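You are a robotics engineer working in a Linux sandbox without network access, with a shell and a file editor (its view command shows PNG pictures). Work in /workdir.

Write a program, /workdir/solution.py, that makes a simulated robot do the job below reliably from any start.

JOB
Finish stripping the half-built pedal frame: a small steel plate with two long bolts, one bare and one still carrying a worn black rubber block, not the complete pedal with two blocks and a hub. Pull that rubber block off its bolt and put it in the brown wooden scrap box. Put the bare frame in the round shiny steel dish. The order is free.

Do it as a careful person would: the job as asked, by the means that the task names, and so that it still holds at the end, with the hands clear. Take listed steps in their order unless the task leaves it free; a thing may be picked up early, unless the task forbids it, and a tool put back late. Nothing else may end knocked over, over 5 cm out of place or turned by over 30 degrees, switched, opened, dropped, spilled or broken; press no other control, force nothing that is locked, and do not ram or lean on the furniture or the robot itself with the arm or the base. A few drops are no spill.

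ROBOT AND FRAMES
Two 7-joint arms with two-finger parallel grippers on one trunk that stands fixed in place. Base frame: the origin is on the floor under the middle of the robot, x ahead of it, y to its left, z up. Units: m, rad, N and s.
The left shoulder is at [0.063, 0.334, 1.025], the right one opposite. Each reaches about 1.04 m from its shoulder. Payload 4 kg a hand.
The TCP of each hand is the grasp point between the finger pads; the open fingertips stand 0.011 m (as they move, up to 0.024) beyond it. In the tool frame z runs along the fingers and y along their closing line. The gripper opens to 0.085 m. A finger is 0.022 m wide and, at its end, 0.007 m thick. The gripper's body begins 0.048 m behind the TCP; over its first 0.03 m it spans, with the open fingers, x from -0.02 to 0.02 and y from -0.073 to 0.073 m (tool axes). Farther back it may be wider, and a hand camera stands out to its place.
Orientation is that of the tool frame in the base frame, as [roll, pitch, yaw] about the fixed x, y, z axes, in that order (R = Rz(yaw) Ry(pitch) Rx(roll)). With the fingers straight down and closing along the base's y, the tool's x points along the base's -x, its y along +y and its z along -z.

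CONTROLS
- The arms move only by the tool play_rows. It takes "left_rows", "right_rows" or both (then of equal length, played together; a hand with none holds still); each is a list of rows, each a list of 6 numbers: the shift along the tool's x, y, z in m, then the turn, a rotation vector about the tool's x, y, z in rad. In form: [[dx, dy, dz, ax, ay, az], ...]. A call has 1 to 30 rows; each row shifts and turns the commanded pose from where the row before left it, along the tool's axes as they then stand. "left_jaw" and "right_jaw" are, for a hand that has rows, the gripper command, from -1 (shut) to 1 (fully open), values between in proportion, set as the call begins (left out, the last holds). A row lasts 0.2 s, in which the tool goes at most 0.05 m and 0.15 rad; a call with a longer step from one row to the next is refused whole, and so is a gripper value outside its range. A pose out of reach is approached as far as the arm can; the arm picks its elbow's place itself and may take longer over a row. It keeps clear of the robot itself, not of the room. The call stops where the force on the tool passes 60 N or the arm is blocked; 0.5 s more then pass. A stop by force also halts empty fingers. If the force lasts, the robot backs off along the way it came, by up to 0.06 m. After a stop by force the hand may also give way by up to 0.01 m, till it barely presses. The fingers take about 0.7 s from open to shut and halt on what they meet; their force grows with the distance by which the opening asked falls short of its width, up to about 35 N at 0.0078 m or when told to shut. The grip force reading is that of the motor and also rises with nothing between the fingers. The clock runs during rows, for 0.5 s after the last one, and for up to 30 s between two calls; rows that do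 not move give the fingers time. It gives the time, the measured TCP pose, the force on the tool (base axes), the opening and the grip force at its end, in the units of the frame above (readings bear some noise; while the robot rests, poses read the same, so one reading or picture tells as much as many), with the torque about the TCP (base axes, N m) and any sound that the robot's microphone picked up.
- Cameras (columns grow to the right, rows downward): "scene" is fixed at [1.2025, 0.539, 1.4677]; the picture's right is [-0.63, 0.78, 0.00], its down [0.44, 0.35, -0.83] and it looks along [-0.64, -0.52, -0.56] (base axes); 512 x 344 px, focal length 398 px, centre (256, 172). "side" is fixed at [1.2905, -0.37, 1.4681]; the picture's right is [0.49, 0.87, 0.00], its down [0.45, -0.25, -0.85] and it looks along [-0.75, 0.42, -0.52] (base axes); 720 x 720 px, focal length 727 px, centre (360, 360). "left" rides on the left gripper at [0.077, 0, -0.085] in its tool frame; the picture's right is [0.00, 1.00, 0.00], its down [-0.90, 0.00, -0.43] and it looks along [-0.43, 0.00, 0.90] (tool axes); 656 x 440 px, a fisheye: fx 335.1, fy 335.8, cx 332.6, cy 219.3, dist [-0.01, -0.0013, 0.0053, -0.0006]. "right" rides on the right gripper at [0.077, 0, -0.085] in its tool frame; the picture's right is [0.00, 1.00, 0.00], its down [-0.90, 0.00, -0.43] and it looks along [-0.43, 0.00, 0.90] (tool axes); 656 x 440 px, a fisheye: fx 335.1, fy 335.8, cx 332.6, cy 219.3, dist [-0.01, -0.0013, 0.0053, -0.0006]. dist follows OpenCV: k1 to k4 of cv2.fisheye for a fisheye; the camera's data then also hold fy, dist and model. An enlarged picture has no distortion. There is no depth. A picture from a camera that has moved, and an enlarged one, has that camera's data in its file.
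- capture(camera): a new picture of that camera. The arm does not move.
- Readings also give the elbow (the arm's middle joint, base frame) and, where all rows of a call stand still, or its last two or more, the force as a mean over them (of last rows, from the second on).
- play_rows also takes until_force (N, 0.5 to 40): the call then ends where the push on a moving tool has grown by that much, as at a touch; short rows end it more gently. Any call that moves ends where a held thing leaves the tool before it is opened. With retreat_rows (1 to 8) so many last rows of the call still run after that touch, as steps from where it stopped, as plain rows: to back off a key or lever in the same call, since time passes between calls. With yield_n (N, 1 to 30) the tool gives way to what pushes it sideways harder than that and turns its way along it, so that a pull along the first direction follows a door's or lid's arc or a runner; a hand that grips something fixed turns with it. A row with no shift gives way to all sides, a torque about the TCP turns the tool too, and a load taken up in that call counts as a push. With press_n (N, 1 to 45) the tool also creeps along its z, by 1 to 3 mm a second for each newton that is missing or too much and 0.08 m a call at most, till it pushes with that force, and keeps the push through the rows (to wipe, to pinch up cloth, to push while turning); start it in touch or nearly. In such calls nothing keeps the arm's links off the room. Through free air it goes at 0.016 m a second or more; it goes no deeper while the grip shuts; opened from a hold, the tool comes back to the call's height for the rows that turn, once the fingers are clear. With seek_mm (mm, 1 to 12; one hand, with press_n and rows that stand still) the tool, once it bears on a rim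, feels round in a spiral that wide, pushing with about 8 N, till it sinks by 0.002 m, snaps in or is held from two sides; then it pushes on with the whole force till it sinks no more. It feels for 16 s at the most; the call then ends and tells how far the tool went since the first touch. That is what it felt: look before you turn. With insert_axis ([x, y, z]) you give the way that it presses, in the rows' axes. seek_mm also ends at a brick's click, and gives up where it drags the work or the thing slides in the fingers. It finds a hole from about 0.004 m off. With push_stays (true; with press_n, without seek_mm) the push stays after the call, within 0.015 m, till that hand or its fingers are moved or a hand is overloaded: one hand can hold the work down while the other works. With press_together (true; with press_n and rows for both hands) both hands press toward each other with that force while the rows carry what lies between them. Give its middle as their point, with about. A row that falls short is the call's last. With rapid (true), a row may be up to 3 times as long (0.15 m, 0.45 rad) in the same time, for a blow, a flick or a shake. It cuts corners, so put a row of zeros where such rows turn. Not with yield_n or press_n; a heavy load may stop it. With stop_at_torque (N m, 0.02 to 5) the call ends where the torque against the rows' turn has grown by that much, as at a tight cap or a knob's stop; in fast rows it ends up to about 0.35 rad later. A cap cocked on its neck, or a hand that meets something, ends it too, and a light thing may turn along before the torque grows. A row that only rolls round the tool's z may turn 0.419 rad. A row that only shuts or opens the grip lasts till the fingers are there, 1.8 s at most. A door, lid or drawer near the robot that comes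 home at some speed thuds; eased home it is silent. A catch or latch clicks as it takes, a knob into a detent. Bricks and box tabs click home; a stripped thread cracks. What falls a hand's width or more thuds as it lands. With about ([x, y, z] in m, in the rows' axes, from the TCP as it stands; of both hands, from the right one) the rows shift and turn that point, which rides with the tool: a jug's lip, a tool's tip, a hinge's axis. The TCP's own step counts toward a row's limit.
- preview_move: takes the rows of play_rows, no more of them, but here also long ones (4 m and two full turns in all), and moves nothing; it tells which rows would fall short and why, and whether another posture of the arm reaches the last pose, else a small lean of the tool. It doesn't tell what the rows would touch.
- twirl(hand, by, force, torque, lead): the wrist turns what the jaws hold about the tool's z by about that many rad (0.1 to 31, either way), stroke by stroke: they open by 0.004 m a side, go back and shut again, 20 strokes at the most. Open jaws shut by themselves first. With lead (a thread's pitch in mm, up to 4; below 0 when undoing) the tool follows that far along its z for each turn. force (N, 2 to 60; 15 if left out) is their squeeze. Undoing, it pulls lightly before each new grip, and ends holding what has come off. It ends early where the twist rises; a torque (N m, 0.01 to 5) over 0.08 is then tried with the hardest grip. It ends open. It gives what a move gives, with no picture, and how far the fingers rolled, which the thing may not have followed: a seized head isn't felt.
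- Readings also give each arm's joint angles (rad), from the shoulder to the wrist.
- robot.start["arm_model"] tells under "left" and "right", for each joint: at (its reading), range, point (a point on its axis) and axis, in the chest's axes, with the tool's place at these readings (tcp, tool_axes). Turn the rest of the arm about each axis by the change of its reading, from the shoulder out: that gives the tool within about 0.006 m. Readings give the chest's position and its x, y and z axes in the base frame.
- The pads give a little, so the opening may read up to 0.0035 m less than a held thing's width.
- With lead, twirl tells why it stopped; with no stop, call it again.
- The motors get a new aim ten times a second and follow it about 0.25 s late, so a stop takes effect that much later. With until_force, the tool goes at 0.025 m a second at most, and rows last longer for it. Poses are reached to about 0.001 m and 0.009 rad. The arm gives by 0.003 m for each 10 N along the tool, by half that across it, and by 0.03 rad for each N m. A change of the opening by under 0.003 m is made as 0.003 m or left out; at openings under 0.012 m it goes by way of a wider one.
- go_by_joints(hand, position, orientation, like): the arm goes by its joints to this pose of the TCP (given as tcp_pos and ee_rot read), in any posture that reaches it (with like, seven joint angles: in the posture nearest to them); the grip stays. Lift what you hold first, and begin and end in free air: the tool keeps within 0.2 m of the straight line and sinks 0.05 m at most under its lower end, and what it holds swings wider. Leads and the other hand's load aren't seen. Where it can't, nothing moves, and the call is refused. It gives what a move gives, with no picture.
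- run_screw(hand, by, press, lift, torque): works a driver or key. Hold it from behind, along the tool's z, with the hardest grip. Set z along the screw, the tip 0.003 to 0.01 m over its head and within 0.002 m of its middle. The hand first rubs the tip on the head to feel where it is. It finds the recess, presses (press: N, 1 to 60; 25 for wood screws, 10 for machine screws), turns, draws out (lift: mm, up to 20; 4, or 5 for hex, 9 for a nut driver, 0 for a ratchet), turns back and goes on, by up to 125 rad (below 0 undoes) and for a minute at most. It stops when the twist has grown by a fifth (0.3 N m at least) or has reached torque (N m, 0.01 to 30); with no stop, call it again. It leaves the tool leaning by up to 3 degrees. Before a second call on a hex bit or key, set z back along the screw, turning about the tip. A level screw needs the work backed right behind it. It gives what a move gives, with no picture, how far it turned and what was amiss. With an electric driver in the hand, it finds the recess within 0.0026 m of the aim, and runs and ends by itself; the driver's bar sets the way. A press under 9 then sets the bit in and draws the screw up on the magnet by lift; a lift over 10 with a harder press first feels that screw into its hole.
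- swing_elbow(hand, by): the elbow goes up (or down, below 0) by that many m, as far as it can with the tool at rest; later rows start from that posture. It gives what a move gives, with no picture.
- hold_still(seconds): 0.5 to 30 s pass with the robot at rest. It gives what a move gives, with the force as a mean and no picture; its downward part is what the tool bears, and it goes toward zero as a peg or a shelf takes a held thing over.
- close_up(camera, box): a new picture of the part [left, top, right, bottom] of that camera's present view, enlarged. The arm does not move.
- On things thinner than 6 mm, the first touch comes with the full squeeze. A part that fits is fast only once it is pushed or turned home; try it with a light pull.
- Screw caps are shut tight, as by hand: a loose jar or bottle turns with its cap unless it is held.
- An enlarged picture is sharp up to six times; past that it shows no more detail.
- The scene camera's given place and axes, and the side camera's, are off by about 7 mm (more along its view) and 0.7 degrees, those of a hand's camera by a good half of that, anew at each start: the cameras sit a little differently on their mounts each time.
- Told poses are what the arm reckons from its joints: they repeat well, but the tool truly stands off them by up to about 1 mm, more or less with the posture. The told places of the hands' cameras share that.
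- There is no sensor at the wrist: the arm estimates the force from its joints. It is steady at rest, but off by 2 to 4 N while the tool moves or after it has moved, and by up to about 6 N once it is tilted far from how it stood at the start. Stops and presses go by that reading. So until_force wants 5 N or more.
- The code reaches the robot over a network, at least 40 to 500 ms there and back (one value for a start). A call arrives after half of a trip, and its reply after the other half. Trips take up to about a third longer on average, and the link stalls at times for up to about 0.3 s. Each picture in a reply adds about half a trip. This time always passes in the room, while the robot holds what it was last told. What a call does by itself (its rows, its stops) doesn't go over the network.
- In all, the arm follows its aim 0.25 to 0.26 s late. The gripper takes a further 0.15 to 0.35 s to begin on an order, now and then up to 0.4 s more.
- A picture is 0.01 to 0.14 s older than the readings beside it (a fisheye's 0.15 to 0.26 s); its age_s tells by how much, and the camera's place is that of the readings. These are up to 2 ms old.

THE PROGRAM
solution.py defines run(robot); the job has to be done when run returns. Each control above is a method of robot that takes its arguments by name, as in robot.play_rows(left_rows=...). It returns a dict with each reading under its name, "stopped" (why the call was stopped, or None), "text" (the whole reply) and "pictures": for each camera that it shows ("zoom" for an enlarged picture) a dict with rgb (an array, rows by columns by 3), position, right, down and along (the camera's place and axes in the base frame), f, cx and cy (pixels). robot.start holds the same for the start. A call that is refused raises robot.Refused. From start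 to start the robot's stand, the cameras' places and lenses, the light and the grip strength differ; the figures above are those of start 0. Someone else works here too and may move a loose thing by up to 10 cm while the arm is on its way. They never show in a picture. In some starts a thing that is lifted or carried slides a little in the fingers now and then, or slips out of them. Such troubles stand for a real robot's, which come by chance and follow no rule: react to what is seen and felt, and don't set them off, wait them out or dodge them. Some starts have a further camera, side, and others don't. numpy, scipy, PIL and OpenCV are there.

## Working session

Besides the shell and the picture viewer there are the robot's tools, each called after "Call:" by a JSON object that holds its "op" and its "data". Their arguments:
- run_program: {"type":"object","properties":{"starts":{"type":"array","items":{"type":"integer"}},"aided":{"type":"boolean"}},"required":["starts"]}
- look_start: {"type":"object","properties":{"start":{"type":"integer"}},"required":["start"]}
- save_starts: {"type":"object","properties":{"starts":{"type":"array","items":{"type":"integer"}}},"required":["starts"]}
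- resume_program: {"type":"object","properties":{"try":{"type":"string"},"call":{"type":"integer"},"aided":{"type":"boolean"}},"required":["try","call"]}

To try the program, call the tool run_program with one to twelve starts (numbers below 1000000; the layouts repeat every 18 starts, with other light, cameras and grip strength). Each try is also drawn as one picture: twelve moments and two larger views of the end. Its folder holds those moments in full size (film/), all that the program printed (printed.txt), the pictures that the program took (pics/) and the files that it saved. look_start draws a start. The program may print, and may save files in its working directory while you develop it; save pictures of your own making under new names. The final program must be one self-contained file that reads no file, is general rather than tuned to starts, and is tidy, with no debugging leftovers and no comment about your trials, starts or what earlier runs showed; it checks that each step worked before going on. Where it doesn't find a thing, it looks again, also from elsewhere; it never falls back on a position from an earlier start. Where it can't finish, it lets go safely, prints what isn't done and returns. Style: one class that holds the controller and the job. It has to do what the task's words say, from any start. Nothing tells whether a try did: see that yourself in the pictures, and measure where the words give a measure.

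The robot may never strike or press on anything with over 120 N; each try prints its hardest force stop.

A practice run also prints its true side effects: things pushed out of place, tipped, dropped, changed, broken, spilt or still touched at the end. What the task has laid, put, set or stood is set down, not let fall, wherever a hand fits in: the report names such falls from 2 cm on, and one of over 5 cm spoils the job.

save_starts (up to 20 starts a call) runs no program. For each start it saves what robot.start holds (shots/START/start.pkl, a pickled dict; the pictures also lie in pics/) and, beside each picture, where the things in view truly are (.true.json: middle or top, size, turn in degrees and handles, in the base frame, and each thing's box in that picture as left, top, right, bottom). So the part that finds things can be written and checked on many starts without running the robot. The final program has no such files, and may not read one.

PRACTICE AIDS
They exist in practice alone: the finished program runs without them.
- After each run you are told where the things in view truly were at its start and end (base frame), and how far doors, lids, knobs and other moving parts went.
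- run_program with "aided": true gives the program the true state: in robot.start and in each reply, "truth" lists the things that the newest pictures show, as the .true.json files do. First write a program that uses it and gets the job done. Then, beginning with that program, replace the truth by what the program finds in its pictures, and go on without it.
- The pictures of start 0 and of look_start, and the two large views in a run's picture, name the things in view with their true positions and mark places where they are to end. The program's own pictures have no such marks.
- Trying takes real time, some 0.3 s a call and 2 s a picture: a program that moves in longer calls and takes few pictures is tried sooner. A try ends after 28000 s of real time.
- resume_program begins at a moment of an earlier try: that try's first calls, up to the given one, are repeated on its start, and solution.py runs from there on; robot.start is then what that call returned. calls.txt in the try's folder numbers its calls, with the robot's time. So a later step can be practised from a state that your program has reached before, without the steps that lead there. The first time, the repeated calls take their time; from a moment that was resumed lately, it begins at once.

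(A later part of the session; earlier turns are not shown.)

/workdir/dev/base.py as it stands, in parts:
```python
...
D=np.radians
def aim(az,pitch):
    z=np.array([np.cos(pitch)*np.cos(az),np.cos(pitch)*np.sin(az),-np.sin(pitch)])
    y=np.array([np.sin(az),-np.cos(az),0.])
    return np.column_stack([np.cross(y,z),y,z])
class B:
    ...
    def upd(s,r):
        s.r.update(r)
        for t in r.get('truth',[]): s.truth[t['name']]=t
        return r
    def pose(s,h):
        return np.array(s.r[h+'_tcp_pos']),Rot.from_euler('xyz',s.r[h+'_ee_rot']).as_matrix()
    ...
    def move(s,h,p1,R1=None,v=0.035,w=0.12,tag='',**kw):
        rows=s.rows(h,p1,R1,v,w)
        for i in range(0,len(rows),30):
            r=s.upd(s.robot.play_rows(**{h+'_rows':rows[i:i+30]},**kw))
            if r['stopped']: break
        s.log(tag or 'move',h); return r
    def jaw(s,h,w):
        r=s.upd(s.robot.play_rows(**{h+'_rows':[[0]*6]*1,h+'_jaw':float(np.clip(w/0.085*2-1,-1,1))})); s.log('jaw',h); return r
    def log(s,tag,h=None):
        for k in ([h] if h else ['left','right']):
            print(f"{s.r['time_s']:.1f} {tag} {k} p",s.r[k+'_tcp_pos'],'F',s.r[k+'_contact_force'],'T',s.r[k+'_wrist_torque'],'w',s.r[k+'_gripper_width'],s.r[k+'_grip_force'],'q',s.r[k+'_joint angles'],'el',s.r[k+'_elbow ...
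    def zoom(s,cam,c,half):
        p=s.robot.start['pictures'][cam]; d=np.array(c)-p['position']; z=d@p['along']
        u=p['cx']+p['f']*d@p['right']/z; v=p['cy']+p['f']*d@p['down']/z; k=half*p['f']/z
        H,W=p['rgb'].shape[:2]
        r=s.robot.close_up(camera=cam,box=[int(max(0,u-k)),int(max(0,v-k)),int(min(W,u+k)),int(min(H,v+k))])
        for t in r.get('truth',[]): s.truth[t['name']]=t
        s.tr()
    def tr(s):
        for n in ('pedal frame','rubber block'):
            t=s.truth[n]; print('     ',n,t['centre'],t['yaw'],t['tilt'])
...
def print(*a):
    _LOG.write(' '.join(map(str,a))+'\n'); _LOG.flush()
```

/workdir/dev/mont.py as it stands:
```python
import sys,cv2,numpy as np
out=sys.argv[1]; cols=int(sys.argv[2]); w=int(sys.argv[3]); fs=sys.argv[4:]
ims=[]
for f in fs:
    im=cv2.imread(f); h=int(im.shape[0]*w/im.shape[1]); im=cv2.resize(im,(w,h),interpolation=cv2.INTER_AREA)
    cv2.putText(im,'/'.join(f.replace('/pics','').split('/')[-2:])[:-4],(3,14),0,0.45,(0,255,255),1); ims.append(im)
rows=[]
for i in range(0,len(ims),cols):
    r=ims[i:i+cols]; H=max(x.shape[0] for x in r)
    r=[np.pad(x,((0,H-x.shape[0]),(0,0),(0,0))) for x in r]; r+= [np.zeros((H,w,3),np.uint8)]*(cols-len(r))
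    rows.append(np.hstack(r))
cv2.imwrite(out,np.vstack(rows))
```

```bash
cd /workdir; d=$(ls -d runs/* | tail -1); ls $d; cat $d/log.txt | sed 's/ q \[.*\]//'; python3 dev/mont.py pics/m.png 4 380 $(ls $d/pics/*zoom.png)
```

```text
calls.txt
film
film.png
log.txt
pics
printed.txt
solution.py
10.2 gbj right p [0.5499, -0.1998, 1.0503] F [-0.7, -0.5, 0.5] T [0.01, -0.22, -0.23] w 0.0852 0.0 
19.7 gbj left p [0.55, 0.3, 1.0496] F [-0.1, -0.7, -1.5] T [0.03, 0.0, 0.13] w 0.0852 0.1 
23.3 move right p [0.7143, 0.0472, 0.9453] F [-1.5, -1.9, -0.2] T [0.18, 0.06, -0.31] w 0.0387 0.0 
24.7 move right p [0.7151, 0.0457, 0.8756] F [-1.5, 0.1, -1.0] T [0.25, 0.01, -0.18] w 0.0387 0.1 
26.5 move right p [0.7146, 0.0896, 0.8306] F [-2.0, 0.2, -1.0] T [0.29, 0.06, -0.26] w 0.0387 0.0 
      pedal frame [0.715, 0.1, 0.803] -90.0 0
      rubber block [0.715, 0.123, 0.845] -90.0 0
30.9 move right p [0.7152, 0.0899, 0.8234] F [-3.0, 0.4, 0.0] T [0.22, 0.04, -0.34] w 0.0387 0.1 stopped in row 15 (right hand): the force on the tool changed by as much as was asked; the commanded pose now lies on the row's line, as far along as the tool got
32.2 still right p [0.7153, 0.09, 0.8234] F [-3.4, 0.4, -0.4] T [0.2, 0.0, -0.39] w 0.0387 0.1 
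33.2 move right p [0.7151, 0.09, 0.8244] F [-2.7, 0.7, -1.0] T [0.12, 0.04, -0.33] w 0.0387 0.0 
      pedal frame [0.715, 0.1, 0.803] -90.0 0
      rubber block [0.715, 0.123, 0.845] -90.0 0
35.1 jaw right p [0.7154, 0.09, 0.8249] F [-2.6, 0.9, -1.5] T [0.3, 0.0, -0.45] w 0.0248 35.2 
      pedal frame [0.716, 0.1, 0.803] -90.0 0
      rubber block [0.716, 0.123, 0.845] -90.0 0
37.2 move right p [0.7146, 0.0895, 0.8436] F [-1.0, -1.4, -1.7] T [0.35, 0.14, -0.14] w 0.0248 34.4 
      pedal frame [0.715, 0.1, 0.822] -90.0 1
      rubber block [0.715, 0.123, 0.864] -90.0 1
      pedal frame [0.715, 0.1, 0.822] -90.0 1
      rubber block [0.715, 0.123, 0.864] -90.0 1
44.2 move right p [0.7157, 0.0899, 0.8249] F [-2.0, -0.1, 0.7] T [0.05, 0.0, -0.12] w 0.0248 34.4 
48.7 move left p [0.7145, 0.1952, 0.9459] F [0.3, -1.1, -1.5] T [-0.27, 0.08, 0.09] w 0.0472 0.0 
50.0 move left p [0.7146, 0.1774, 0.8871] F [-1.0, -0.4, -0.5] T [-0.2, 0.13, 0.23] w 0.0472 0.1 
51.6 move left p [0.7152, 0.1297, 0.8653] F [-0.9, 1.2, -1.9] T [-0.48, 0.13, 0.23] w 0.0472 0.2 
53.2 jaw left p [0.7156, 0.1301, 0.8656] F [-0.6, 0.0, -1.9] T [-0.38, 0.0, 0.23] w 0.0248 35.2 
53.2 both left p [0.7156, 0.1301, 0.8656] F [-0.6, 0.0, -1.9] T [-0.38, 0.0, 0.23] w 0.0248 35.2 
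53.2 both right p [0.7156, 0.0898, 0.8249] F [-2.7, -0.3, 1.4] T [0.14, 0.02, -0.09] w 0.0248 34.7 
      pedal frame [0.716, 0.1, 0.804] -90.0 0
      rubber block [0.716, 0.123, 0.846] -90.0 0
54.8 pull left p [0.7159, 0.1299, 0.8668] F [-0.1, -1.5, -3.2] T [-0.25, 0.07, 0.18] w 0.0248 34.1 
54.8 pull right p [0.716, 0.0896, 0.8258] F [-2.9, 0.2, 2.7] T [0.13, 0.04, -0.12] w 0.0248 34.9 
55.8 pull left p [0.7159, 0.1299, 0.8685] F [-1.3, -0.1, -7.5] T [-0.15, -0.03, 0.41] w 0.0248 34.8 
55.8 pull right p [0.7161, 0.0901, 0.8275] F [-2.1, 0.2, 4.1] T [0.11, 0.23, 0.02] w 0.0248 34.8 
56.8 pull left p [0.7157, 0.1298, 0.8699] F [-0.5, 0.6, -10.5] T [-0.27, -0.1, 0.43] w 0.0248 34.8 
56.8 pull right p [0.716, 0.0899, 0.8286] F [-3.3, -0.7, 4.7] T [0.26, 0.24, -0.03] w 0.0248 34.8 
57.8 pull left p [0.7165, 0.13, 0.8719] F [-0.5, 0.4, -11.5] T [-0.24, -0.08, 0.49] w 0.0248 34.6 
57.8 pull right p [0.7168, 0.09, 0.831] F [-3.5, -1.6, 6.8] T [0.42, 0.22, 0.01] w 0.0248 34.6 
58.9 pull left p [0.7158, 0.1306, 0.8729] F [0.5, 1.9, -13.2] T [-0.37, -0.17, 0.48] w 0.0248 34.7 
58.9 pull right p [0.7161, 0.0906, 0.8318] F [-4.5, -1.9, 7.4] T [0.58, 0.16, 0.03] w 0.0248 34.9 
59.9 pull left p [0.7158, 0.1305, 0.8735] F [0.8, 1.4, -14.3] T [-0.27, -0.22, 0.34] w 0.0248 35.5 
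59.9 pull right p [0.716, 0.0904, 0.8326] F [-4.5, -1.9, 8.8] T [0.59, 0.16, -0.03] w 0.0248 34.7 
60.9 pull left p [0.7157, 0.1305, 0.8749] F [2.3, 1.6, -13.9] T [-0.07, -0.14, 0.2] w 0.0248 35.3 
60.9 pull right p [0.7158, 0.0904, 0.8337] F [-5.5, -2.0, 9.8] T [0.6, 0.07, -0.15] w 0.0248 35.4 
62.0 pull left p [0.7156, 0.1307, 0.8758] F [2.5, 0.8, -15.8] T [-0.09, -0.13, 0.25] w 0.0248 35.5 
62.0 pull right p [0.7156, 0.0908, 0.8346] F [-6.0, -1.7, 10.8] T [0.62, 0.03, -0.18] w 0.0248 34.1 
63.0 pull left p [0.7156, 0.1307, 0.8769] F [2.3, 0.6, -16.5] T [-0.06, -0.15, 0.18] w 0.0248 34.2 
63.0 pull right p [0.7156, 0.0911, 0.8358] F [-5.5, -1.3, 11.7] T [0.67, 0.0, -0.18] w 0.0248 34.6 
64.0 pull left p [0.7157, 0.1308, 0.8782] F [1.5, 0.3, -17.4] T [0.09, -0.22, 0.4] w 0.0248 35.3 
64.0 pull right p [0.716, 0.0912, 0.8367] F [-6.1, -0.9, 12.5] T [0.73, 0.04, -0.25] w 0.0248 34.9 
65.0 pull left p [0.7162, 0.1306, 0.8788] F [2.0, 0.1, -18.6] T [0.05, -0.22, 0.33] w 0.0248 34.9 
65.0 pull right p [0.7161, 0.0909, 0.8374] F [-6.2, -1.3, 13.6] T [0.78, 0.03, -0.25] w 0.0248 35.0 
66.0 pull left p [0.7161, 0.1307, 0.88] F [1.4, 0.7, -20.6] T [-0.04, -0.24, 0.55] w 0.0248 34.8 
66.0 pull right p [0.7163, 0.0911, 0.8383] F [-6.7, -0.5, 14.8] T [0.71, 0.0, -0.28] w 0.0248 34.9 
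67.1 pull left p [0.716, 0.1313, 0.8811] F [1.8, 1.1, -21.1] T [-0.1, -0.13, 0.41] w 0.0248 34.8 
67.1 pull right p [0.7161, 0.0915, 0.8394] F [-5.3, -0.9, 15.6] T [0.77, 0.07, -0.21] w 0.0248 35.3 
68.1 pull left p [0.7155, 0.1318, 0.8816] F [2.7, 0.6, -21.3] T [-0.17, -0.12, 0.41] w 0.0248 35.0 
68.1 pull right p [0.7158, 0.092, 0.8396] F [-6.4, -1.5, 15.7] T [0.85, 0.02, -0.22] w 0.0248 34.9 
      pedal frame [0.716, 0.103, 0.819] -90.0 2
      rubber block [0.716, 0.125, 0.861] -90.0 2
71.7 move left p [0.7135, 0.1361, 0.8924] F [-4.2, -0.7, -5.4] T [-0.34, -0.16, 0.67] w 0.0252 35.1 stopped in row 9 (left hand): the arm was blocked; the commanded pose is now the measured one
71.7 both left p [0.7135, 0.1361, 0.8924] F [-4.2, -0.7, -5.4] T [-0.34, -0.16, 0.67] w 0.0252 35.1 stopped in row 9 (left hand): the arm was blocked; the commanded pose is now the measured one
71.7 both right p [0.7131, 0.0983, 0.8453] F [-2.9, -1.3, -1.1] T [0.44, -0.08, -0.38] w 0.0248 34.4 stopped in row 9 (left hand): the arm was blocked; the commanded pose is now the measured one
      pedal frame [0.714, 0.111, 0.828] -90.0 4
      rubber block [0.714, 0.131, 0.873] -90.0 4
```

View /workdir/pics/m.png

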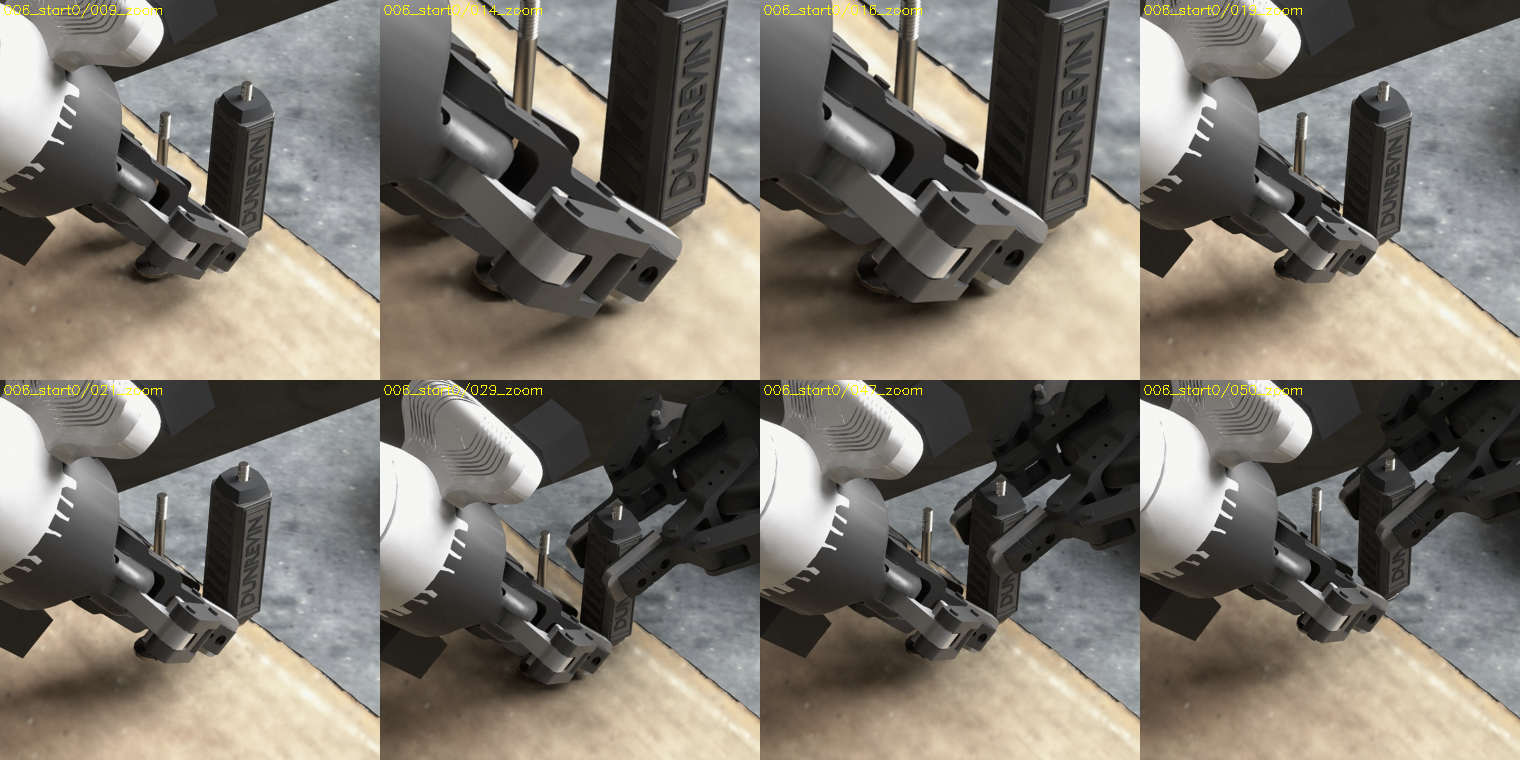

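```bash
cd /workdir; cat > dev/e4.py <<'E'
def run(robot):
    b=B(robot)
    cam=robot.start['pictures']['side']
    P=np.array([0.62,0.0,1.05])
    ray=P-cam['position']; ray/=np.linalg.norm(ray)
    z=np.array([0.55,-0.2,-0.8]); z-=ray*(z@ray); z/=np.linalg.norm(z)
    b.upd(robot.go_by_joints(hand='right',position=[0.4,-0.5,1.15],orientation=[np.pi,0,np.pi]))
    for mode in ('y','x'):
        for sg in (1,-1):
            if mode=='y': y=sg*ray; R=np.column_stack([np.cross(y,z),y,z])
            else: x=sg*ray; R=np.column_stack([x,np.cross(z,x),z])
            try:
                b.upd(robot.go_by_joints(hand='left',position=list(P+z*0.07),orientation=list(Rot.from_matrix(R).as_euler('xyz'))))
            except robot.Refused as e:
                print('refused',e); continue
            for w in ((0.085,) if mode=='y' else (0.085,0.024)):
                b.jaw('left',w)
                print('POSE',mode,sg,b.r['left_tcp_pos'],b.r['left_ee_rot'])
                b.zoom('side',P,0.14)
            break
E
cat dev/base.py dev/e4.py > solution.py
```

```text
(no output)
```

Call:
{"op": "run_program", "data": {"starts": [0], "aided": true}}

```text
start 0: the program ran to its end; ended at 28 s after 9 calls; force stops 0; side effects: none; picture: runs/007_start0/film.png
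truly, at the start (base frame, m): rubber block middle [0.715, 0.123, 0.845], turned -90.0 degrees; wooden box top [0.73, -0.25, 0.81], turned -90.0 degrees; pedal frame middle [0.715, 0.1, 0.803], turned -90.0 degrees; parts dish top [0.72, 0.35, 0.814], turned -90.0 degrees; old clamp middle [0.666, -0.176, 0.822], turned -100.0 degrees
truly, at the end (base frame, m): rubber block middle [0.715, 0.123, 0.845], turned -90.0 degrees; wooden box top [0.73, -0.25, 0.81], turned -90.0 degrees; pedal frame middle [0.715, 0.1, 0.803], turned -90.0 degrees; parts dish top [0.72, 0.35, 0.814], turned -90.0 degrees; old clamp middle [0.666, -0.176, 0.822], turned -100.0 degrees; old race middle [0.73, -0.172, 0.816], turned -94.0 degrees; old link plate middle [0.671, -0.217, 0.827], turned -70.0 degrees; old clamp middle [0.728, -0.217, 0.842], turned -86.0 degrees; worn rubber block middle [0.713, -0.209, 0.822], turned 26.0 degrees; wooden box middle [0.73, -0.25, 0.85], turned -90.0 degrees; old race middle [0.675, -0.248, 0.816], turned -86.0 degrees; old race middle [0.777, -0.216, 0.818], turned -78.0 degrees; centre punch middle [0.88, -0.031, 0.804], turned -108.0 degrees; old link plate middle [0.722, -0.255, 0.835], turned -68.0 degrees; pedal end plate middle [0.88, 0.07, 0.801], turned -70.0 degrees; old clamp middle [0.773, -0.257, 0.827], turned -113.0 degrees
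```

```bash
cd /workdir; d=$(ls -d runs/* | tail -1); grep -v '^   ' $d/log.txt | sed 's/ q \[.*\]//'; cat > dev/grid.py <<'E'
import sys,json,glob,numpy as np,cv2,re
from scipy.spatial.transform import Rotation as Rot
d=sys.argv[1]
poses=[l for l in open(d+'/log.txt') if l.startswith('POSE')]
out=[]
for l,f in zip(poses,sorted(glob.glob(d+'/pics/*zoom.png'))):
    mode=l.split()[1]; p,e=[eval(x) for x in re.findall(r'\[.*?\]',l)]
    R=Rot.from_euler('xyz',e).as_matrix(); c=json.load(open(f[:-4]+'.json')); im=cv2.imread(f)
    s=0.0004
    a,z=np.meshgrid(np.arange(-0.1,0.12,s),np.arange(-0.24,0.04,s))
    W=np.array(p)+a[...,None]*R[:,0 if mode=='y' else 1]+z[...,None]*R[:,2]-c['position']
    dz=W@c['along']; u=c['cx']+c['f']*(W@c['right'])/dz; v=c['cy']+c['f']*(W@c['down'])/dz
    o=cv2.remap(im,u.astype('f4'),v.astype('f4'),1); o=(255*(o/255.)**0.55).astype('u1')
    g=o.copy()
    for k in range(-10,13,2): x=int((k*.01+.1)/s); cv2.line(g,(x,0),(x,700),(0,255,255),1); cv2.putText(o,str(k*10),(x-10,690),0,.4,(0,0,255))
    for k in range(-24,4,2): y=int((k*.01+.24)/s); cv2.line(g,(0,y),(600,y),(0,255,255),1); cv2.putText(o,str(k*10),(0,y),0,.4,(0,0,255))
    out.append(cv2.addWeighted(o,.8,g,.2,0))
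cv2.imwrite('pics/m.png',np.hstack(out))
E
python3 dev/grid.py $d
```

```text
20.0 jaw left p [0.6522, -0.0105, 0.9889] F [-0.2, -0.2, 0.5] T [-0.03, 0.14, 0.1] w 0.0852 0.1 
POSE y 1 [0.6522, -0.0105, 0.9889] [-2.644, 0.084, -2.033]
25.3 jaw left p [0.6525, -0.0106, 0.9889] F [0.4, 0.5, -1.1] T [-0.13, 0.08, 0.12] w 0.0852 0.0 
POSE x 1 [0.6525, -0.0106, 0.9889] [3.053, 0.499, 2.643]
27.4 jaw left p [0.6524, -0.0107, 0.9889] F [0.2, 0.6, -1.1] T [-0.13, 0.06, 0.1] w 0.0241 0.0 
POSE x 1 [0.6524, -0.0107, 0.9889] [3.053, 0.499, 2.643]
```

View /workdir/pics/m.png

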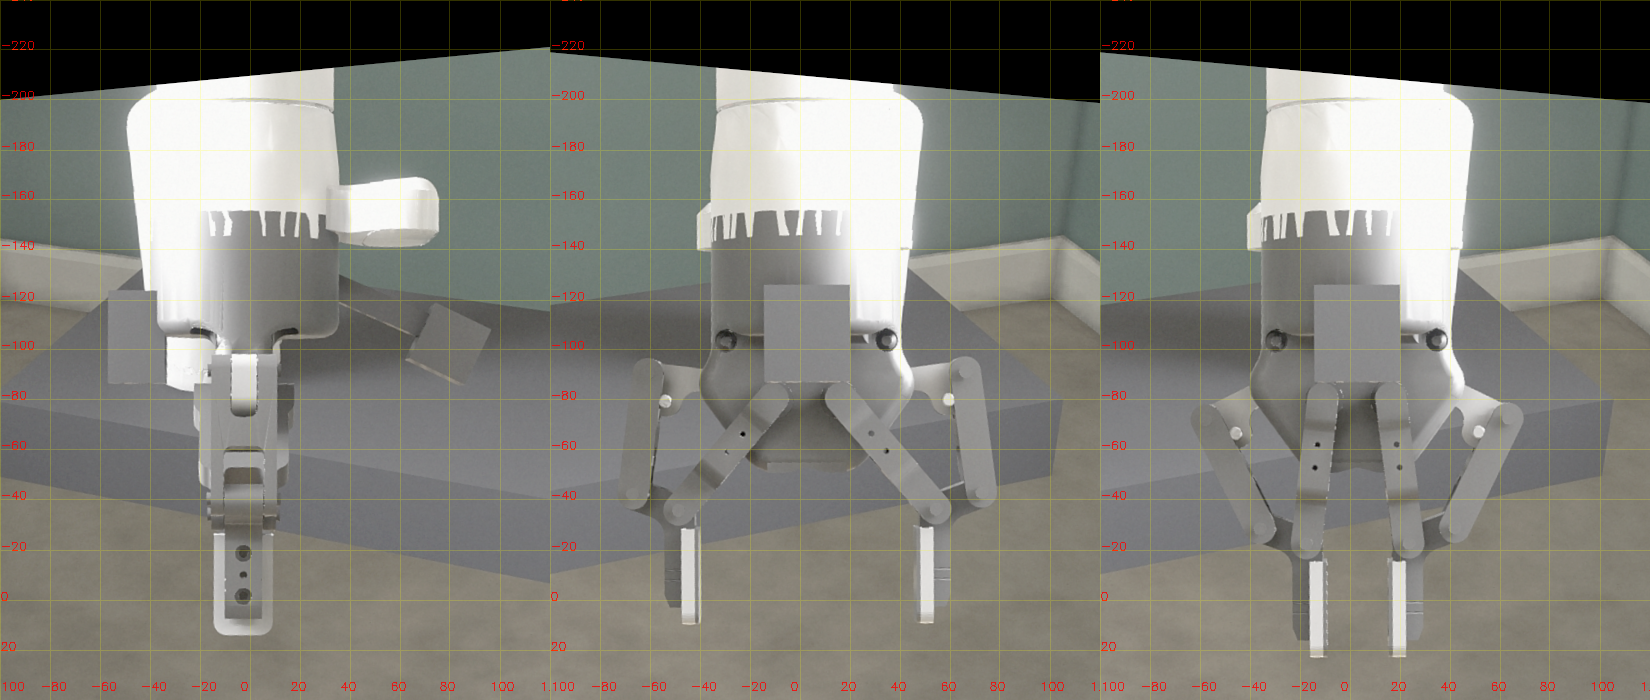

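```bash
cd /workdir; cat > dev/e5.py <<'E'
def run(robot):
    b=B(robot)
    c=np.array(b.truth['pedal frame']['centre']); blk=np.array(b.truth['rubber block']['centre'])
    box=np.array(b.truth['wooden box'].get('top',b.truth['wooden box'].get('centre'))); dish=np.array(b.truth['parts dish']['top'])
    b.upd(robot.play_rows(left_rows=[[0,0,0,0,0,-np.pi/8]]*8,right_rows=[[0,0,0,0,0,-np.pi/8]]*8)); b.log('roll')
    b.move('left',[0.58,0.3,1.1],aim(D(-30),D(60)))
    b.move('right',[0.58,-0.2,1.1],aim(D(20),D(60)))
    robot.capture(camera='left'); robot.capture(camera='right')
    def see():
        b.zoom('side',c+[0,0,0.06],0.12)
        return np.array(b.truth['pedal frame']['centre']),np.array(b.truth['rubber block']['centre'])
    R=aim(D(45),D(40)); f=np.array([np.cos(D(45)),np.sin(D(45)),0])
    for it in range(2):
        bolt=2*c-blk; bolt[2]=0.806
        g=bolt+f*0.005-R@[-0.011,0,0.024]
        b.move('right',g-R[:,2]*0.07+[0,0,0.02],R,right_jaw=-0.35)
        c0=c; c,blk=see()
        if np.linalg.norm(c-c0)<0.003: break
        print('MOVED',c-c0)
    robot.capture(camera='right')
    b.move('right',g-R[:,2]*0.04,R)
    b.move('right',g,R,v=0.01)
    b.jaw('right',0)
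    c,blk=see()
    u=blk-c; ua=np.arctan2(u[1],u[0])
    blk[2]=0.865
    R2=aim(ua-np.pi,D(25))
    b.move('left',blk-R2[:,2]*0.08+[0,0,0.05],R2,left_jaw=0.1)
    b.move('left',blk-R2[:,2]*0.06,R2)
    robot.capture(camera='left')
    b.move('left',blk-R2[:,2]*0.008,R2,v=0.015)
    b.jaw('left',0); b.log('both')
    see()
    f0=b.r['left_contact_force'][2]; pk=0
    for i in range(25):
        r=b.upd(robot.play_rows(left_rows=[list(R2.T@[0,0,0.003])+[0,0,0]]))
        fz=f0-r['left_contact_force'][2]; pk=max(pk,fz)
        print('pull',r['left_tcp_pos'],r['right_tcp_pos'],round(fz,1),r['left_contact_force'],r['right_contact_force'],r['stopped'] or '')
        if pk>5 and fz<pk/2: break
    print('PEAK',pk)
    see()
    p2,_=b.pose('left'); p2[2]=0.865+0.105
    b.move('left',p2,R2,v=0.01); b.log('both')
    see(); robot.capture(camera='left'); robot.capture(camera='right')
    # right lets go
    b.move('left',p2+[-0.02,0.08,0.02],R2)
    b.jaw('right',0.025)
    b.move('right',g-R[:,2]*0.09,R,v=0.015)
    c,_=see(); fy=b.truth['pedal frame']['yaw']
    # hand over
    H=np.array([0.68,-0.02,1.0])
    R3=aim(D(70),D(0)); R2=aim(D(-110),D(25)) if 0 else aim(D(-90),D(25)); R3=aim(D(90),0)
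    b.move('right',[0.66,-0.15,1.0],aim(D(70),D(20)),right_jaw=0.2)
    b.move('right',H-R3[:,2]*0.08,R3)
    b.move('left',H+[0,0,0.032]-R2[:,2]*0.008,R2)
    robot.capture(camera='right')
    b.move('right',H-R3[:,2]*0.006,R3,v=0.015)
    b.jaw('right',0); b.log('both')
    b.zoom('side',H,0.12)
    b.jaw('left',0.05)
    p2,_=b.pose('left'); b.move('left',p2-R2[:,2]*0.1,R2)
    robot.capture(camera='right')
    R4=aim(D(90),D(90))
    b.move('right',[box[0]-0.03,box[1]+0.05,1.0],R4)
    b.move('right',[box[0],box[1]-0.03,0.99],R4)
    robot.capture(camera='right'); b.upd(robot.close_up(camera='right',box=[130,0,530,330])); b.tr()
    b.move('right',[box[0],box[1]-0.03,0.89],R4)
    b.move('right',[box[0],box[1]-0.03,0.81],R4,v=0.003,until_force=5)
    b.upd(robot.capture(camera='right')); b.tr()
    b.jaw('right',0.04)
    p,_=b.pose('right'); b.move('right',[p[0],p[1],1.0],R4)
    b.upd(robot.capture(camera='right')); b.tr()
    # frame
    c,_=see(); fy=D(b.truth['pedal frame']['yaw'])
    R=aim(fy,D(42)); corner=R@[-0.011,0,0.022]
    g=np.array([c[0],c[1],0.8])-corner+0.002*np.array([np.cos(fy),np.sin(fy),0])
    b.move('left',g-R[:,2]*0.07+[0,0,0.07],R,left_jaw=-0.05)
    b.move('left',g-R[:,2]*0.07+[0,0,0.01],R)
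    robot.capture(camera='left')
    b.move('left',g+[0,0,0.006],R,v=0.012)
    b.move('left',g+[0,0,-0.01],R,v=0.001,until_force=6)
    p,_=b.pose('left')
    b.move('left',p+[0,0,0.001],R)
    b.jaw('left',0)
    b.zoom('side',c+[0,0,0.02],0.05)
    b.move('left',p+[0,0,0.065],R,v=0.01)
    see(); robot.capture(camera='left')
    off=p-np.array([c[0],c[1],0.8])
    b.move('left',np.array([dish[0],dish[1],0.865])+off,R,v=0.025)
    b.upd(robot.capture(camera='left')); b.tr()
    b.move('left',np.array([dish[0],dish[1],0.815])+off,R,v=0.015)
    b.move('left',np.array([dish[0],dish[1],0.79])+off,R,v=0.001,until_force=5)
    b.zoom('side',dish+[0,0,0.04],0.12)
    b.jaw('left',0.036)
    p,_=b.pose('left'); b.move('left',p-R[:,2]*0.08+[0,0,0.02],R,v=0.012)
    b.zoom('side',dish+[0,0,0.04],0.12); robot.capture(camera='left')
E
cat dev/base.py dev/e5.py > solution.py
```

```text
(no output)
```

Call:
{"op": "run_program", "data": {"starts": [0], "aided": true}}

```text
start 0: the program ran to its end; ended at 192 s after 107 calls; force stops 0; side effects: none; picture: runs/008_start0/film.png
truly, at the start (base frame, m): rubber block middle [0.715, 0.123, 0.845], turned -90.0 degrees; wooden box top [0.73, -0.25, 0.81], turned -90.0 degrees; pedal frame middle [0.715, 0.1, 0.803], turned -90.0 degrees; parts dish top [0.72, 0.35, 0.814], turned -90.0 degrees; old clamp middle [0.666, -0.176, 0.822], turned -100.0 degrees
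truly, at the end (base frame, m): block bolt middle [0.723, 0.408, 0.85], turned -172.0 degrees; rubber block middle [0.723, 0.407, 0.849], turned -172.0 degrees; wooden box top [0.73, -0.25, 0.81], turned -90.0 degrees; pedal frame middle [0.708, 0.368, 0.826], turned -172.0 degrees; parts dish top [0.72, 0.35, 0.814], turned -89.0 degrees; steel parts dish middle [0.72, 0.35, 0.821], turned -89.0 degrees; pedal end plate middle [0.88, 0.07, 0.801], turned -70.0 degrees; bearing cup middle [0.951, 0.093, 0.806], turned -90.0 degrees; pedal barrel middle [0.946, 0.06, 0.808], turned 30.0 degrees; centre punch middle [0.88, -0.031, 0.804], turned -108.0 degrees; bearing cup middle [1.004, 0.098, 0.806], turned -90.0 degrees; pocket screwdriver middle [1.029, 0.286, 0.808], turned 157.0 degrees; keyed washer middle [0.985, 0.04, 0.801], turned -90.0 degrees; small block nut middle [1.026, 0.097, 0.812], turned -33.0 degrees; keyed washer middle [0.976, 0.02, 0.801], turned -90.0 degrees; bearing cone middle [0.99, 0.027, 0.803], turned -90.0 degrees
```

```bash
cd /workdir; d=$(ls -d runs/* | tail -1); cat $d/log.txt | sed 's/ T \[[^]]*\]//; s/ el \[.*\]//; s/ q \[[^]]*\]//' | cut -c1-150; python3 dev/mont.py pics/m.png 5 320 $(ls $d/pics/*.png | grep -v 000_)
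```

```text
3.8 roll left p [0.3222, 0.1937, 1.2167] F [0.8, -0.2, -1.1] w 0.0852 0.0 
3.8 roll right p [0.363, -0.0952, 1.1432] F [-0.7, 1.3, 1.0] w 0.0852 0.0 
7.4 move left p [0.5801, 0.2973, 1.0985] F [-2.9, -0.4, -1.0] w 0.0852 0.1 
8.4 move right p [0.3629, -0.0954, 1.1427] F [0.1, 0.7, 1.0] w 0.0852 0.1 
11.1 move right p [0.3641, -0.0943, 1.14] F [-0.4, 0.1, 0.1] w 0.0279 0.0 
      pedal frame [0.715, 0.1, 0.803] -90.0 0
      rubber block [0.715, 0.123, 0.845] -90.0 0
13.0 move right p [0.3649, -0.0937, 1.1379] F [0.2, -0.4, 0.6] w 0.0279 0.2 
15.4 move right p [0.3663, -0.0943, 1.1242] F [-0.7, 0.5, 0.5] w 0.0279 0.1 
16.8 jaw right p [0.3663, -0.0943, 1.1244] F [-0.6, 0.5, 0.4] w 0.0 26.9 
      pedal frame [0.715, 0.1, 0.803] -90.0 0
      rubber block [0.715, 0.123, 0.845] -90.0 0
20.8 move left p [0.7158, 0.1977, 0.9499] F [-1.7, -0.2, -0.4] w 0.0472 0.1 
22.1 move left p [0.7144, 0.177, 0.8905] F [-2.7, 0.8, 0.6] w 0.0472 0.0 
24.2 move left p [0.7143, 0.1309, 0.8667] F [-0.9, 2.1, -2.2] w 0.0472 0.0 
26.3 jaw left p [0.7149, 0.1306, 0.8687] F [-2.3, 0.8, 2.1] w 0.0252 34.7 
26.3 both left p [0.7149, 0.1306, 0.8687] F [-2.3, 0.8, 2.1] w 0.0252 34.7 
26.3 both right p [0.3662, -0.0943, 1.1244] F [-0.2, 1.8, -0.3] w 0.0 26.9 
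      pedal frame [0.715, 0.1, 0.803] -90.0 0
      rubber block [0.715, 0.123, 0.845] -90.0 0
pull [0.7148, 0.1309, 0.8696] [0.3663, -0.0943, 1.1244] 3.9 [-1.9, -0.1, -1.8] [0.0, 1.9, -0.4] 
pull [0.7149, 0.1309, 0.8737] [0.3663, -0.0943, 1.1243] 5.7 [-1.7, -1.4, -3.6] [-0.1, 1.9, -0.5] 
pull [0.715, 0.1307, 0.8767] [0.3663, -0.0943, 1.1243] 4.2 [-1.7, 0.7, -2.1] [-0.1, 2.0, -0.3] 
pull [0.715, 0.1306, 0.8796] [0.3663, -0.0943, 1.1243] 3.9 [-2.2, 0.3, -1.8] [-0.3, 1.9, -0.4] 
pull [0.7148, 0.1305, 0.8826] [0.3663, -0.0943, 1.1243] 3.8 [-1.4, -0.7, -1.7] [-0.3, 1.8, -0.5] 
pull [0.7151, 0.1307, 0.8857] [0.3663, -0.0943, 1.1243] 5.5 [-0.3, 0.3, -3.4] [-0.2, 2.0, -0.3] 
pull [0.715, 0.1307, 0.8885] [0.3663, -0.0943, 1.1244] 4.7 [-1.7, -0.6, -2.6] [-0.3, 1.9, -0.2] 
pull [0.715, 0.1305, 0.8916] [0.3663, -0.0943, 1.1243] 5.6 [-2.8, -1.4, -3.5] [-0.2, 1.7, -0.2] 
pull [0.7152, 0.1306, 0.8946] [0.3663, -0.0943, 1.1243] 5.9 [-1.6, 0.6, -3.8] [-0.1, 2.2, -0.4] 
pull [0.7151, 0.1307, 0.8978] [0.3663, -0.0943, 1.1243] 5.4 [0.0, -0.7, -3.3] [-0.2, 2.0, -0.1] 
pull [0.7149, 0.1307, 0.9007] [0.3663, -0.0943, 1.1243] 5.6 [-0.8, -1.0, -3.5] [-0.3, 1.9, -0.4] 
pull [0.715, 0.1308, 0.9033] [0.3663, -0.0943, 1.1244] 5.9 [-1.1, -0.2, -3.8] [-0.3, 1.9, -0.2] 
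pull [0.7149, 0.1306, 0.9063] [0.3663, -0.0943, 1.1243] 5.7 [-0.5, -0.8, -3.6] [-0.2, 1.9, -0.2] 
pull [0.7147, 0.1304, 0.9097] [0.3663, -0.0943, 1.1244] 5.5 [-3.1, -0.8, -3.4] [-0.1, 1.9, -0.2] 
pull [0.7152, 0.1307, 0.9121] [0.3663, -0.0943, 1.1244] 5.6 [-0.7, -1.6, -3.5] [-0.4, 1.9, -0.3] 
pull [0.7145, 0.1316, 0.9156] [0.3663, -0.0943, 1.1243] 5.1 [-1.8, -0.4, -3.0] [-0.3, 1.9, -0.4] 
pull [0.7147, 0.1314, 0.9186] [0.3663, -0.0943, 1.1244] 4.8 [-0.8, -0.6, -2.7] [-0.1, 1.7, -0.2] 
pull [0.7146, 0.1313, 0.9215] [0.3663, -0.0943, 1.1244] 5.9 [-3.0, -0.2, -3.8] [-0.2, 1.9, -0.3] 
pull [0.7147, 0.1313, 0.9245] [0.3663, -0.0943, 1.1243] 5.8 [-0.6, 0.6, -3.7] [0.1, 1.9, -0.4] 
pull [0.7145, 0.1313, 0.9277] [0.3663, -0.0943, 1.1243] 6.0 [-1.5, -0.9, -3.9] [-0.4, 2.0, -0.3] 
pull [0.7147, 0.1311, 0.9304] [0.3663, -0.0943, 1.1243] 6.1 [-1.5, 0.2, -4.0] [-0.1, 1.9, -0.1] 
pull [0.7151, 0.1316, 0.9334] [0.3663, -0.0943, 1.1243] 4.5 [-2.0, -0.2, -2.4] [-0.1, 2.0, -0.4] 
pull [0.715, 0.1312, 0.9367] [0.3663, -0.0943, 1.1244] 5.6 [-1.2, 0.1, -3.5] [-0.1, 1.8, -0.1] 
pull [0.715, 0.1314, 0.9395] [0.3663, -0.0943, 1.1243] 4.5 [-0.3, 0.4, -2.4] [-0.2, 1.9, -0.4] 
pull [0.7152, 0.1311, 0.9422] [0.3663, -0.0943, 1.1243] 5.6 [-2.0, -0.7, -3.5] [-0.3, 1.9, -0.4] 
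PEAK 6.1
      pedal frame [0.715, 0.101, 0.877] -90.0 0
      rubber block [0.715, 0.124, 0.919] -90.0 0
55.7 move left p [0.7147, 0.1312, 0.97] F [-2.2, -1.5, -2.9] w 0.0248 35.0 
55.7 both left p [0.7147, 0.1312, 0.97] F [-2.2, -1.5, -2.9] w 0.0248 35.0 
55.7 both right p [0.3663, -0.0943, 1.1243] F [-0.3, 1.9, -0.1] w 0.0 26.8 
      pedal frame [0.715, 0.1, 0.905] -90.0 1
      rubber block [0.715, 0.123, 0.947] -90.0 1
58.7 move left p [0.6947, 0.2114, 0.9895] F [-1.9, 1.0, -3.5] w 0.0248 34.6 
60.3 jaw right p [0.3663, -0.0942, 1.1243] F [-0.2, 1.8, -0.5] w 0.0248 0.0 
61.3 move right p [0.3665, -0.0936, 1.1228] F [-0.9, 1.5, 0.2] w 0.0248 0.0 
      pedal frame [0.695, 0.18, 0.924] -90.0 1
      rubber block [0.695, 0.203, 0.966] -90.0 1
63.3 move right p [0.3678, -0.0935, 1.121] F [-1.0, 1.2, 0.6] w 0.0508 0.1 
64.3 move right p [0.3687, -0.0935, 1.1194] F [-0.9, 0.9, 0.6] w 0.0508 0.2 
66.7 move left p [0.6797, -0.0134, 1.0359] F [-1.2, -0.7, -3.3] w 0.0248 34.9 
68.2 move right p [0.3689, -0.093, 1.1174] F [-2.2, 0.0, -0.8] w 0.0508 0.1 
70.0 jaw right p [0.3689, -0.093, 1.1173] F [-1.9, 0.2, -0.8] w 0.0 25.2 
70.0 both left p [0.6794, -0.0129, 1.0354] F [-0.9, -0.9, -2.9] w 0.0248 34.8 
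70.0 both right p [0.3689, -0.093, 1.1173] F [-1.9, 0.2, -0.8] w 0.0 25.2 
      pedal frame [0.68, -0.044, 0.97] -90.0 0
      rubber block [0.68, -0.021, 1.012] -90.0 0
72.1 jaw left p [0.6794, -0.0129, 1.0355] F [-0.9, -0.9, -2.3] w 0.0497 0.1 
73.6 move left p [0.6794, 0.0783, 1.0781] F [-1.5, -0.7, -1.4] w 0.0497 0.0 
75.1 move right p [0.3691, -0.0934, 1.1165] F [-1.9, 0.3, -1.3] w 0.0 25.3 
76.1 move right p [0.3696, -0.0938, 1.1157] F [-1.8, 0.5, -1.7] w 0.0 25.7 
      pedal frame [0.708, 0.368, 0.826] -172.0 61
      rubber block [0.723, 0.407, 0.849] -172.0 61
78.1 move right p [0.3696, -0.0936, 1.1148] F [-1.8, 0.7, -0.8] w 0.0 25.1 
108.2 move right p [0.2673, -0.1856, 0.9135] F [0.5, 1.8, 0.3] w 0.0 25.1 
      pedal frame [0.708, 0.368, 0.826] -172.0 61
      rubber block [0.723, 0.407, 0.849] -172.0 61
110.4 jaw right p [0.2675, -0.1855, 0.9132] F [-0.1, 1.3, 1.2] w 0.04 0.0 
111.4 move right p [0.2675, -0.1855, 0.9132] F [-0.1, 1.1, 1.0] w 0.04 0.1 
      pedal frame [0.708, 0.368, 0.826] -172.0 61
      rubber block [0.723, 0.407, 0.849] -172.0 61
      pedal frame [0.708, 0.368, 0.826] -172.0 61
      rubber block [0.723, 0.407, 0.849] -172.0 61
114.5 move left p [0.6974, 0.1396, 1.049] F [-1.5, -0.8, -0.7] w 0.0408 0.1 
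115.6 move left p [0.6969, 0.1408, 1.0475] F [-1.9, -0.5, -2.2] w 0.0408 0.0 
117.1 move left p [0.6966, 0.1422, 1.0466] F [-0.6, -0.6, -1.7] w 0.0408 0.0 
178.1 move left p [0.6907, 0.2623, 0.8515] F [-0.9, -0.8, -1.3] w 0.0408 0.0 stopped in row 16 (left hand): the force on the tool changed by as much a
179.1 move left p [0.6913, 0.2617, 0.8511] F [-3.0, -0.2, 0.4] w 0.0408 0.0 
181.5 jaw left p [0.6923, 0.2613, 0.8506] F [-1.1, 0.2, 0.1] w 0.0 21.9 
      pedal frame [0.708, 0.368, 0.826] -172.0 61
      rubber block [1.05, 0.135, 0.812] -33.0 90
183.2 move left p [0.6917, 0.2604, 0.8514] F [-1.3, 0.9, -0.9] w 0.0 21.2 
      pedal frame [0.708, 0.368, 0.826] -172.0 61
      rubber block [0.723, 0.407, 0.849] -172.0 61
185.1 move left p [0.6919, 0.2597, 0.8517] F [-2.2, -0.6, -0.3] w 0.0 21.4 
      pedal frame [0.708, 0.368, 0.826] -172.0 61
      rubber block [0.723, 0.407, 0.849] -172.0 61
186.7 move left p [0.692, 0.2596, 0.8516] F [-0.1, 0.3, -0.9] w 0.0 21.1 
187.9 move left p [0.6915, 0.2572, 0.8498] F [-0.3, 0.5, -1.1] w 0.0 21.8 
      pedal frame [0.708, 0.368, 0.826] -172.0 61
      rubber block [0.723, 0.407, 0.849] -172.0 61
190.1 jaw left p [0.6915, 0.2574, 0.8498] F [-0.4, 0.5, -1.2] w 0.036 0.0 
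191.1 move left p [0.6915, 0.2574, 0.8498] F [-0.4, 0.5, -1.1] w 0.036 0.0 
      pedal frame [0.708, 0.368, 0.826] -172.0 61
      rubber block [0.723, 0.407, 0.849] -172.0 61
```

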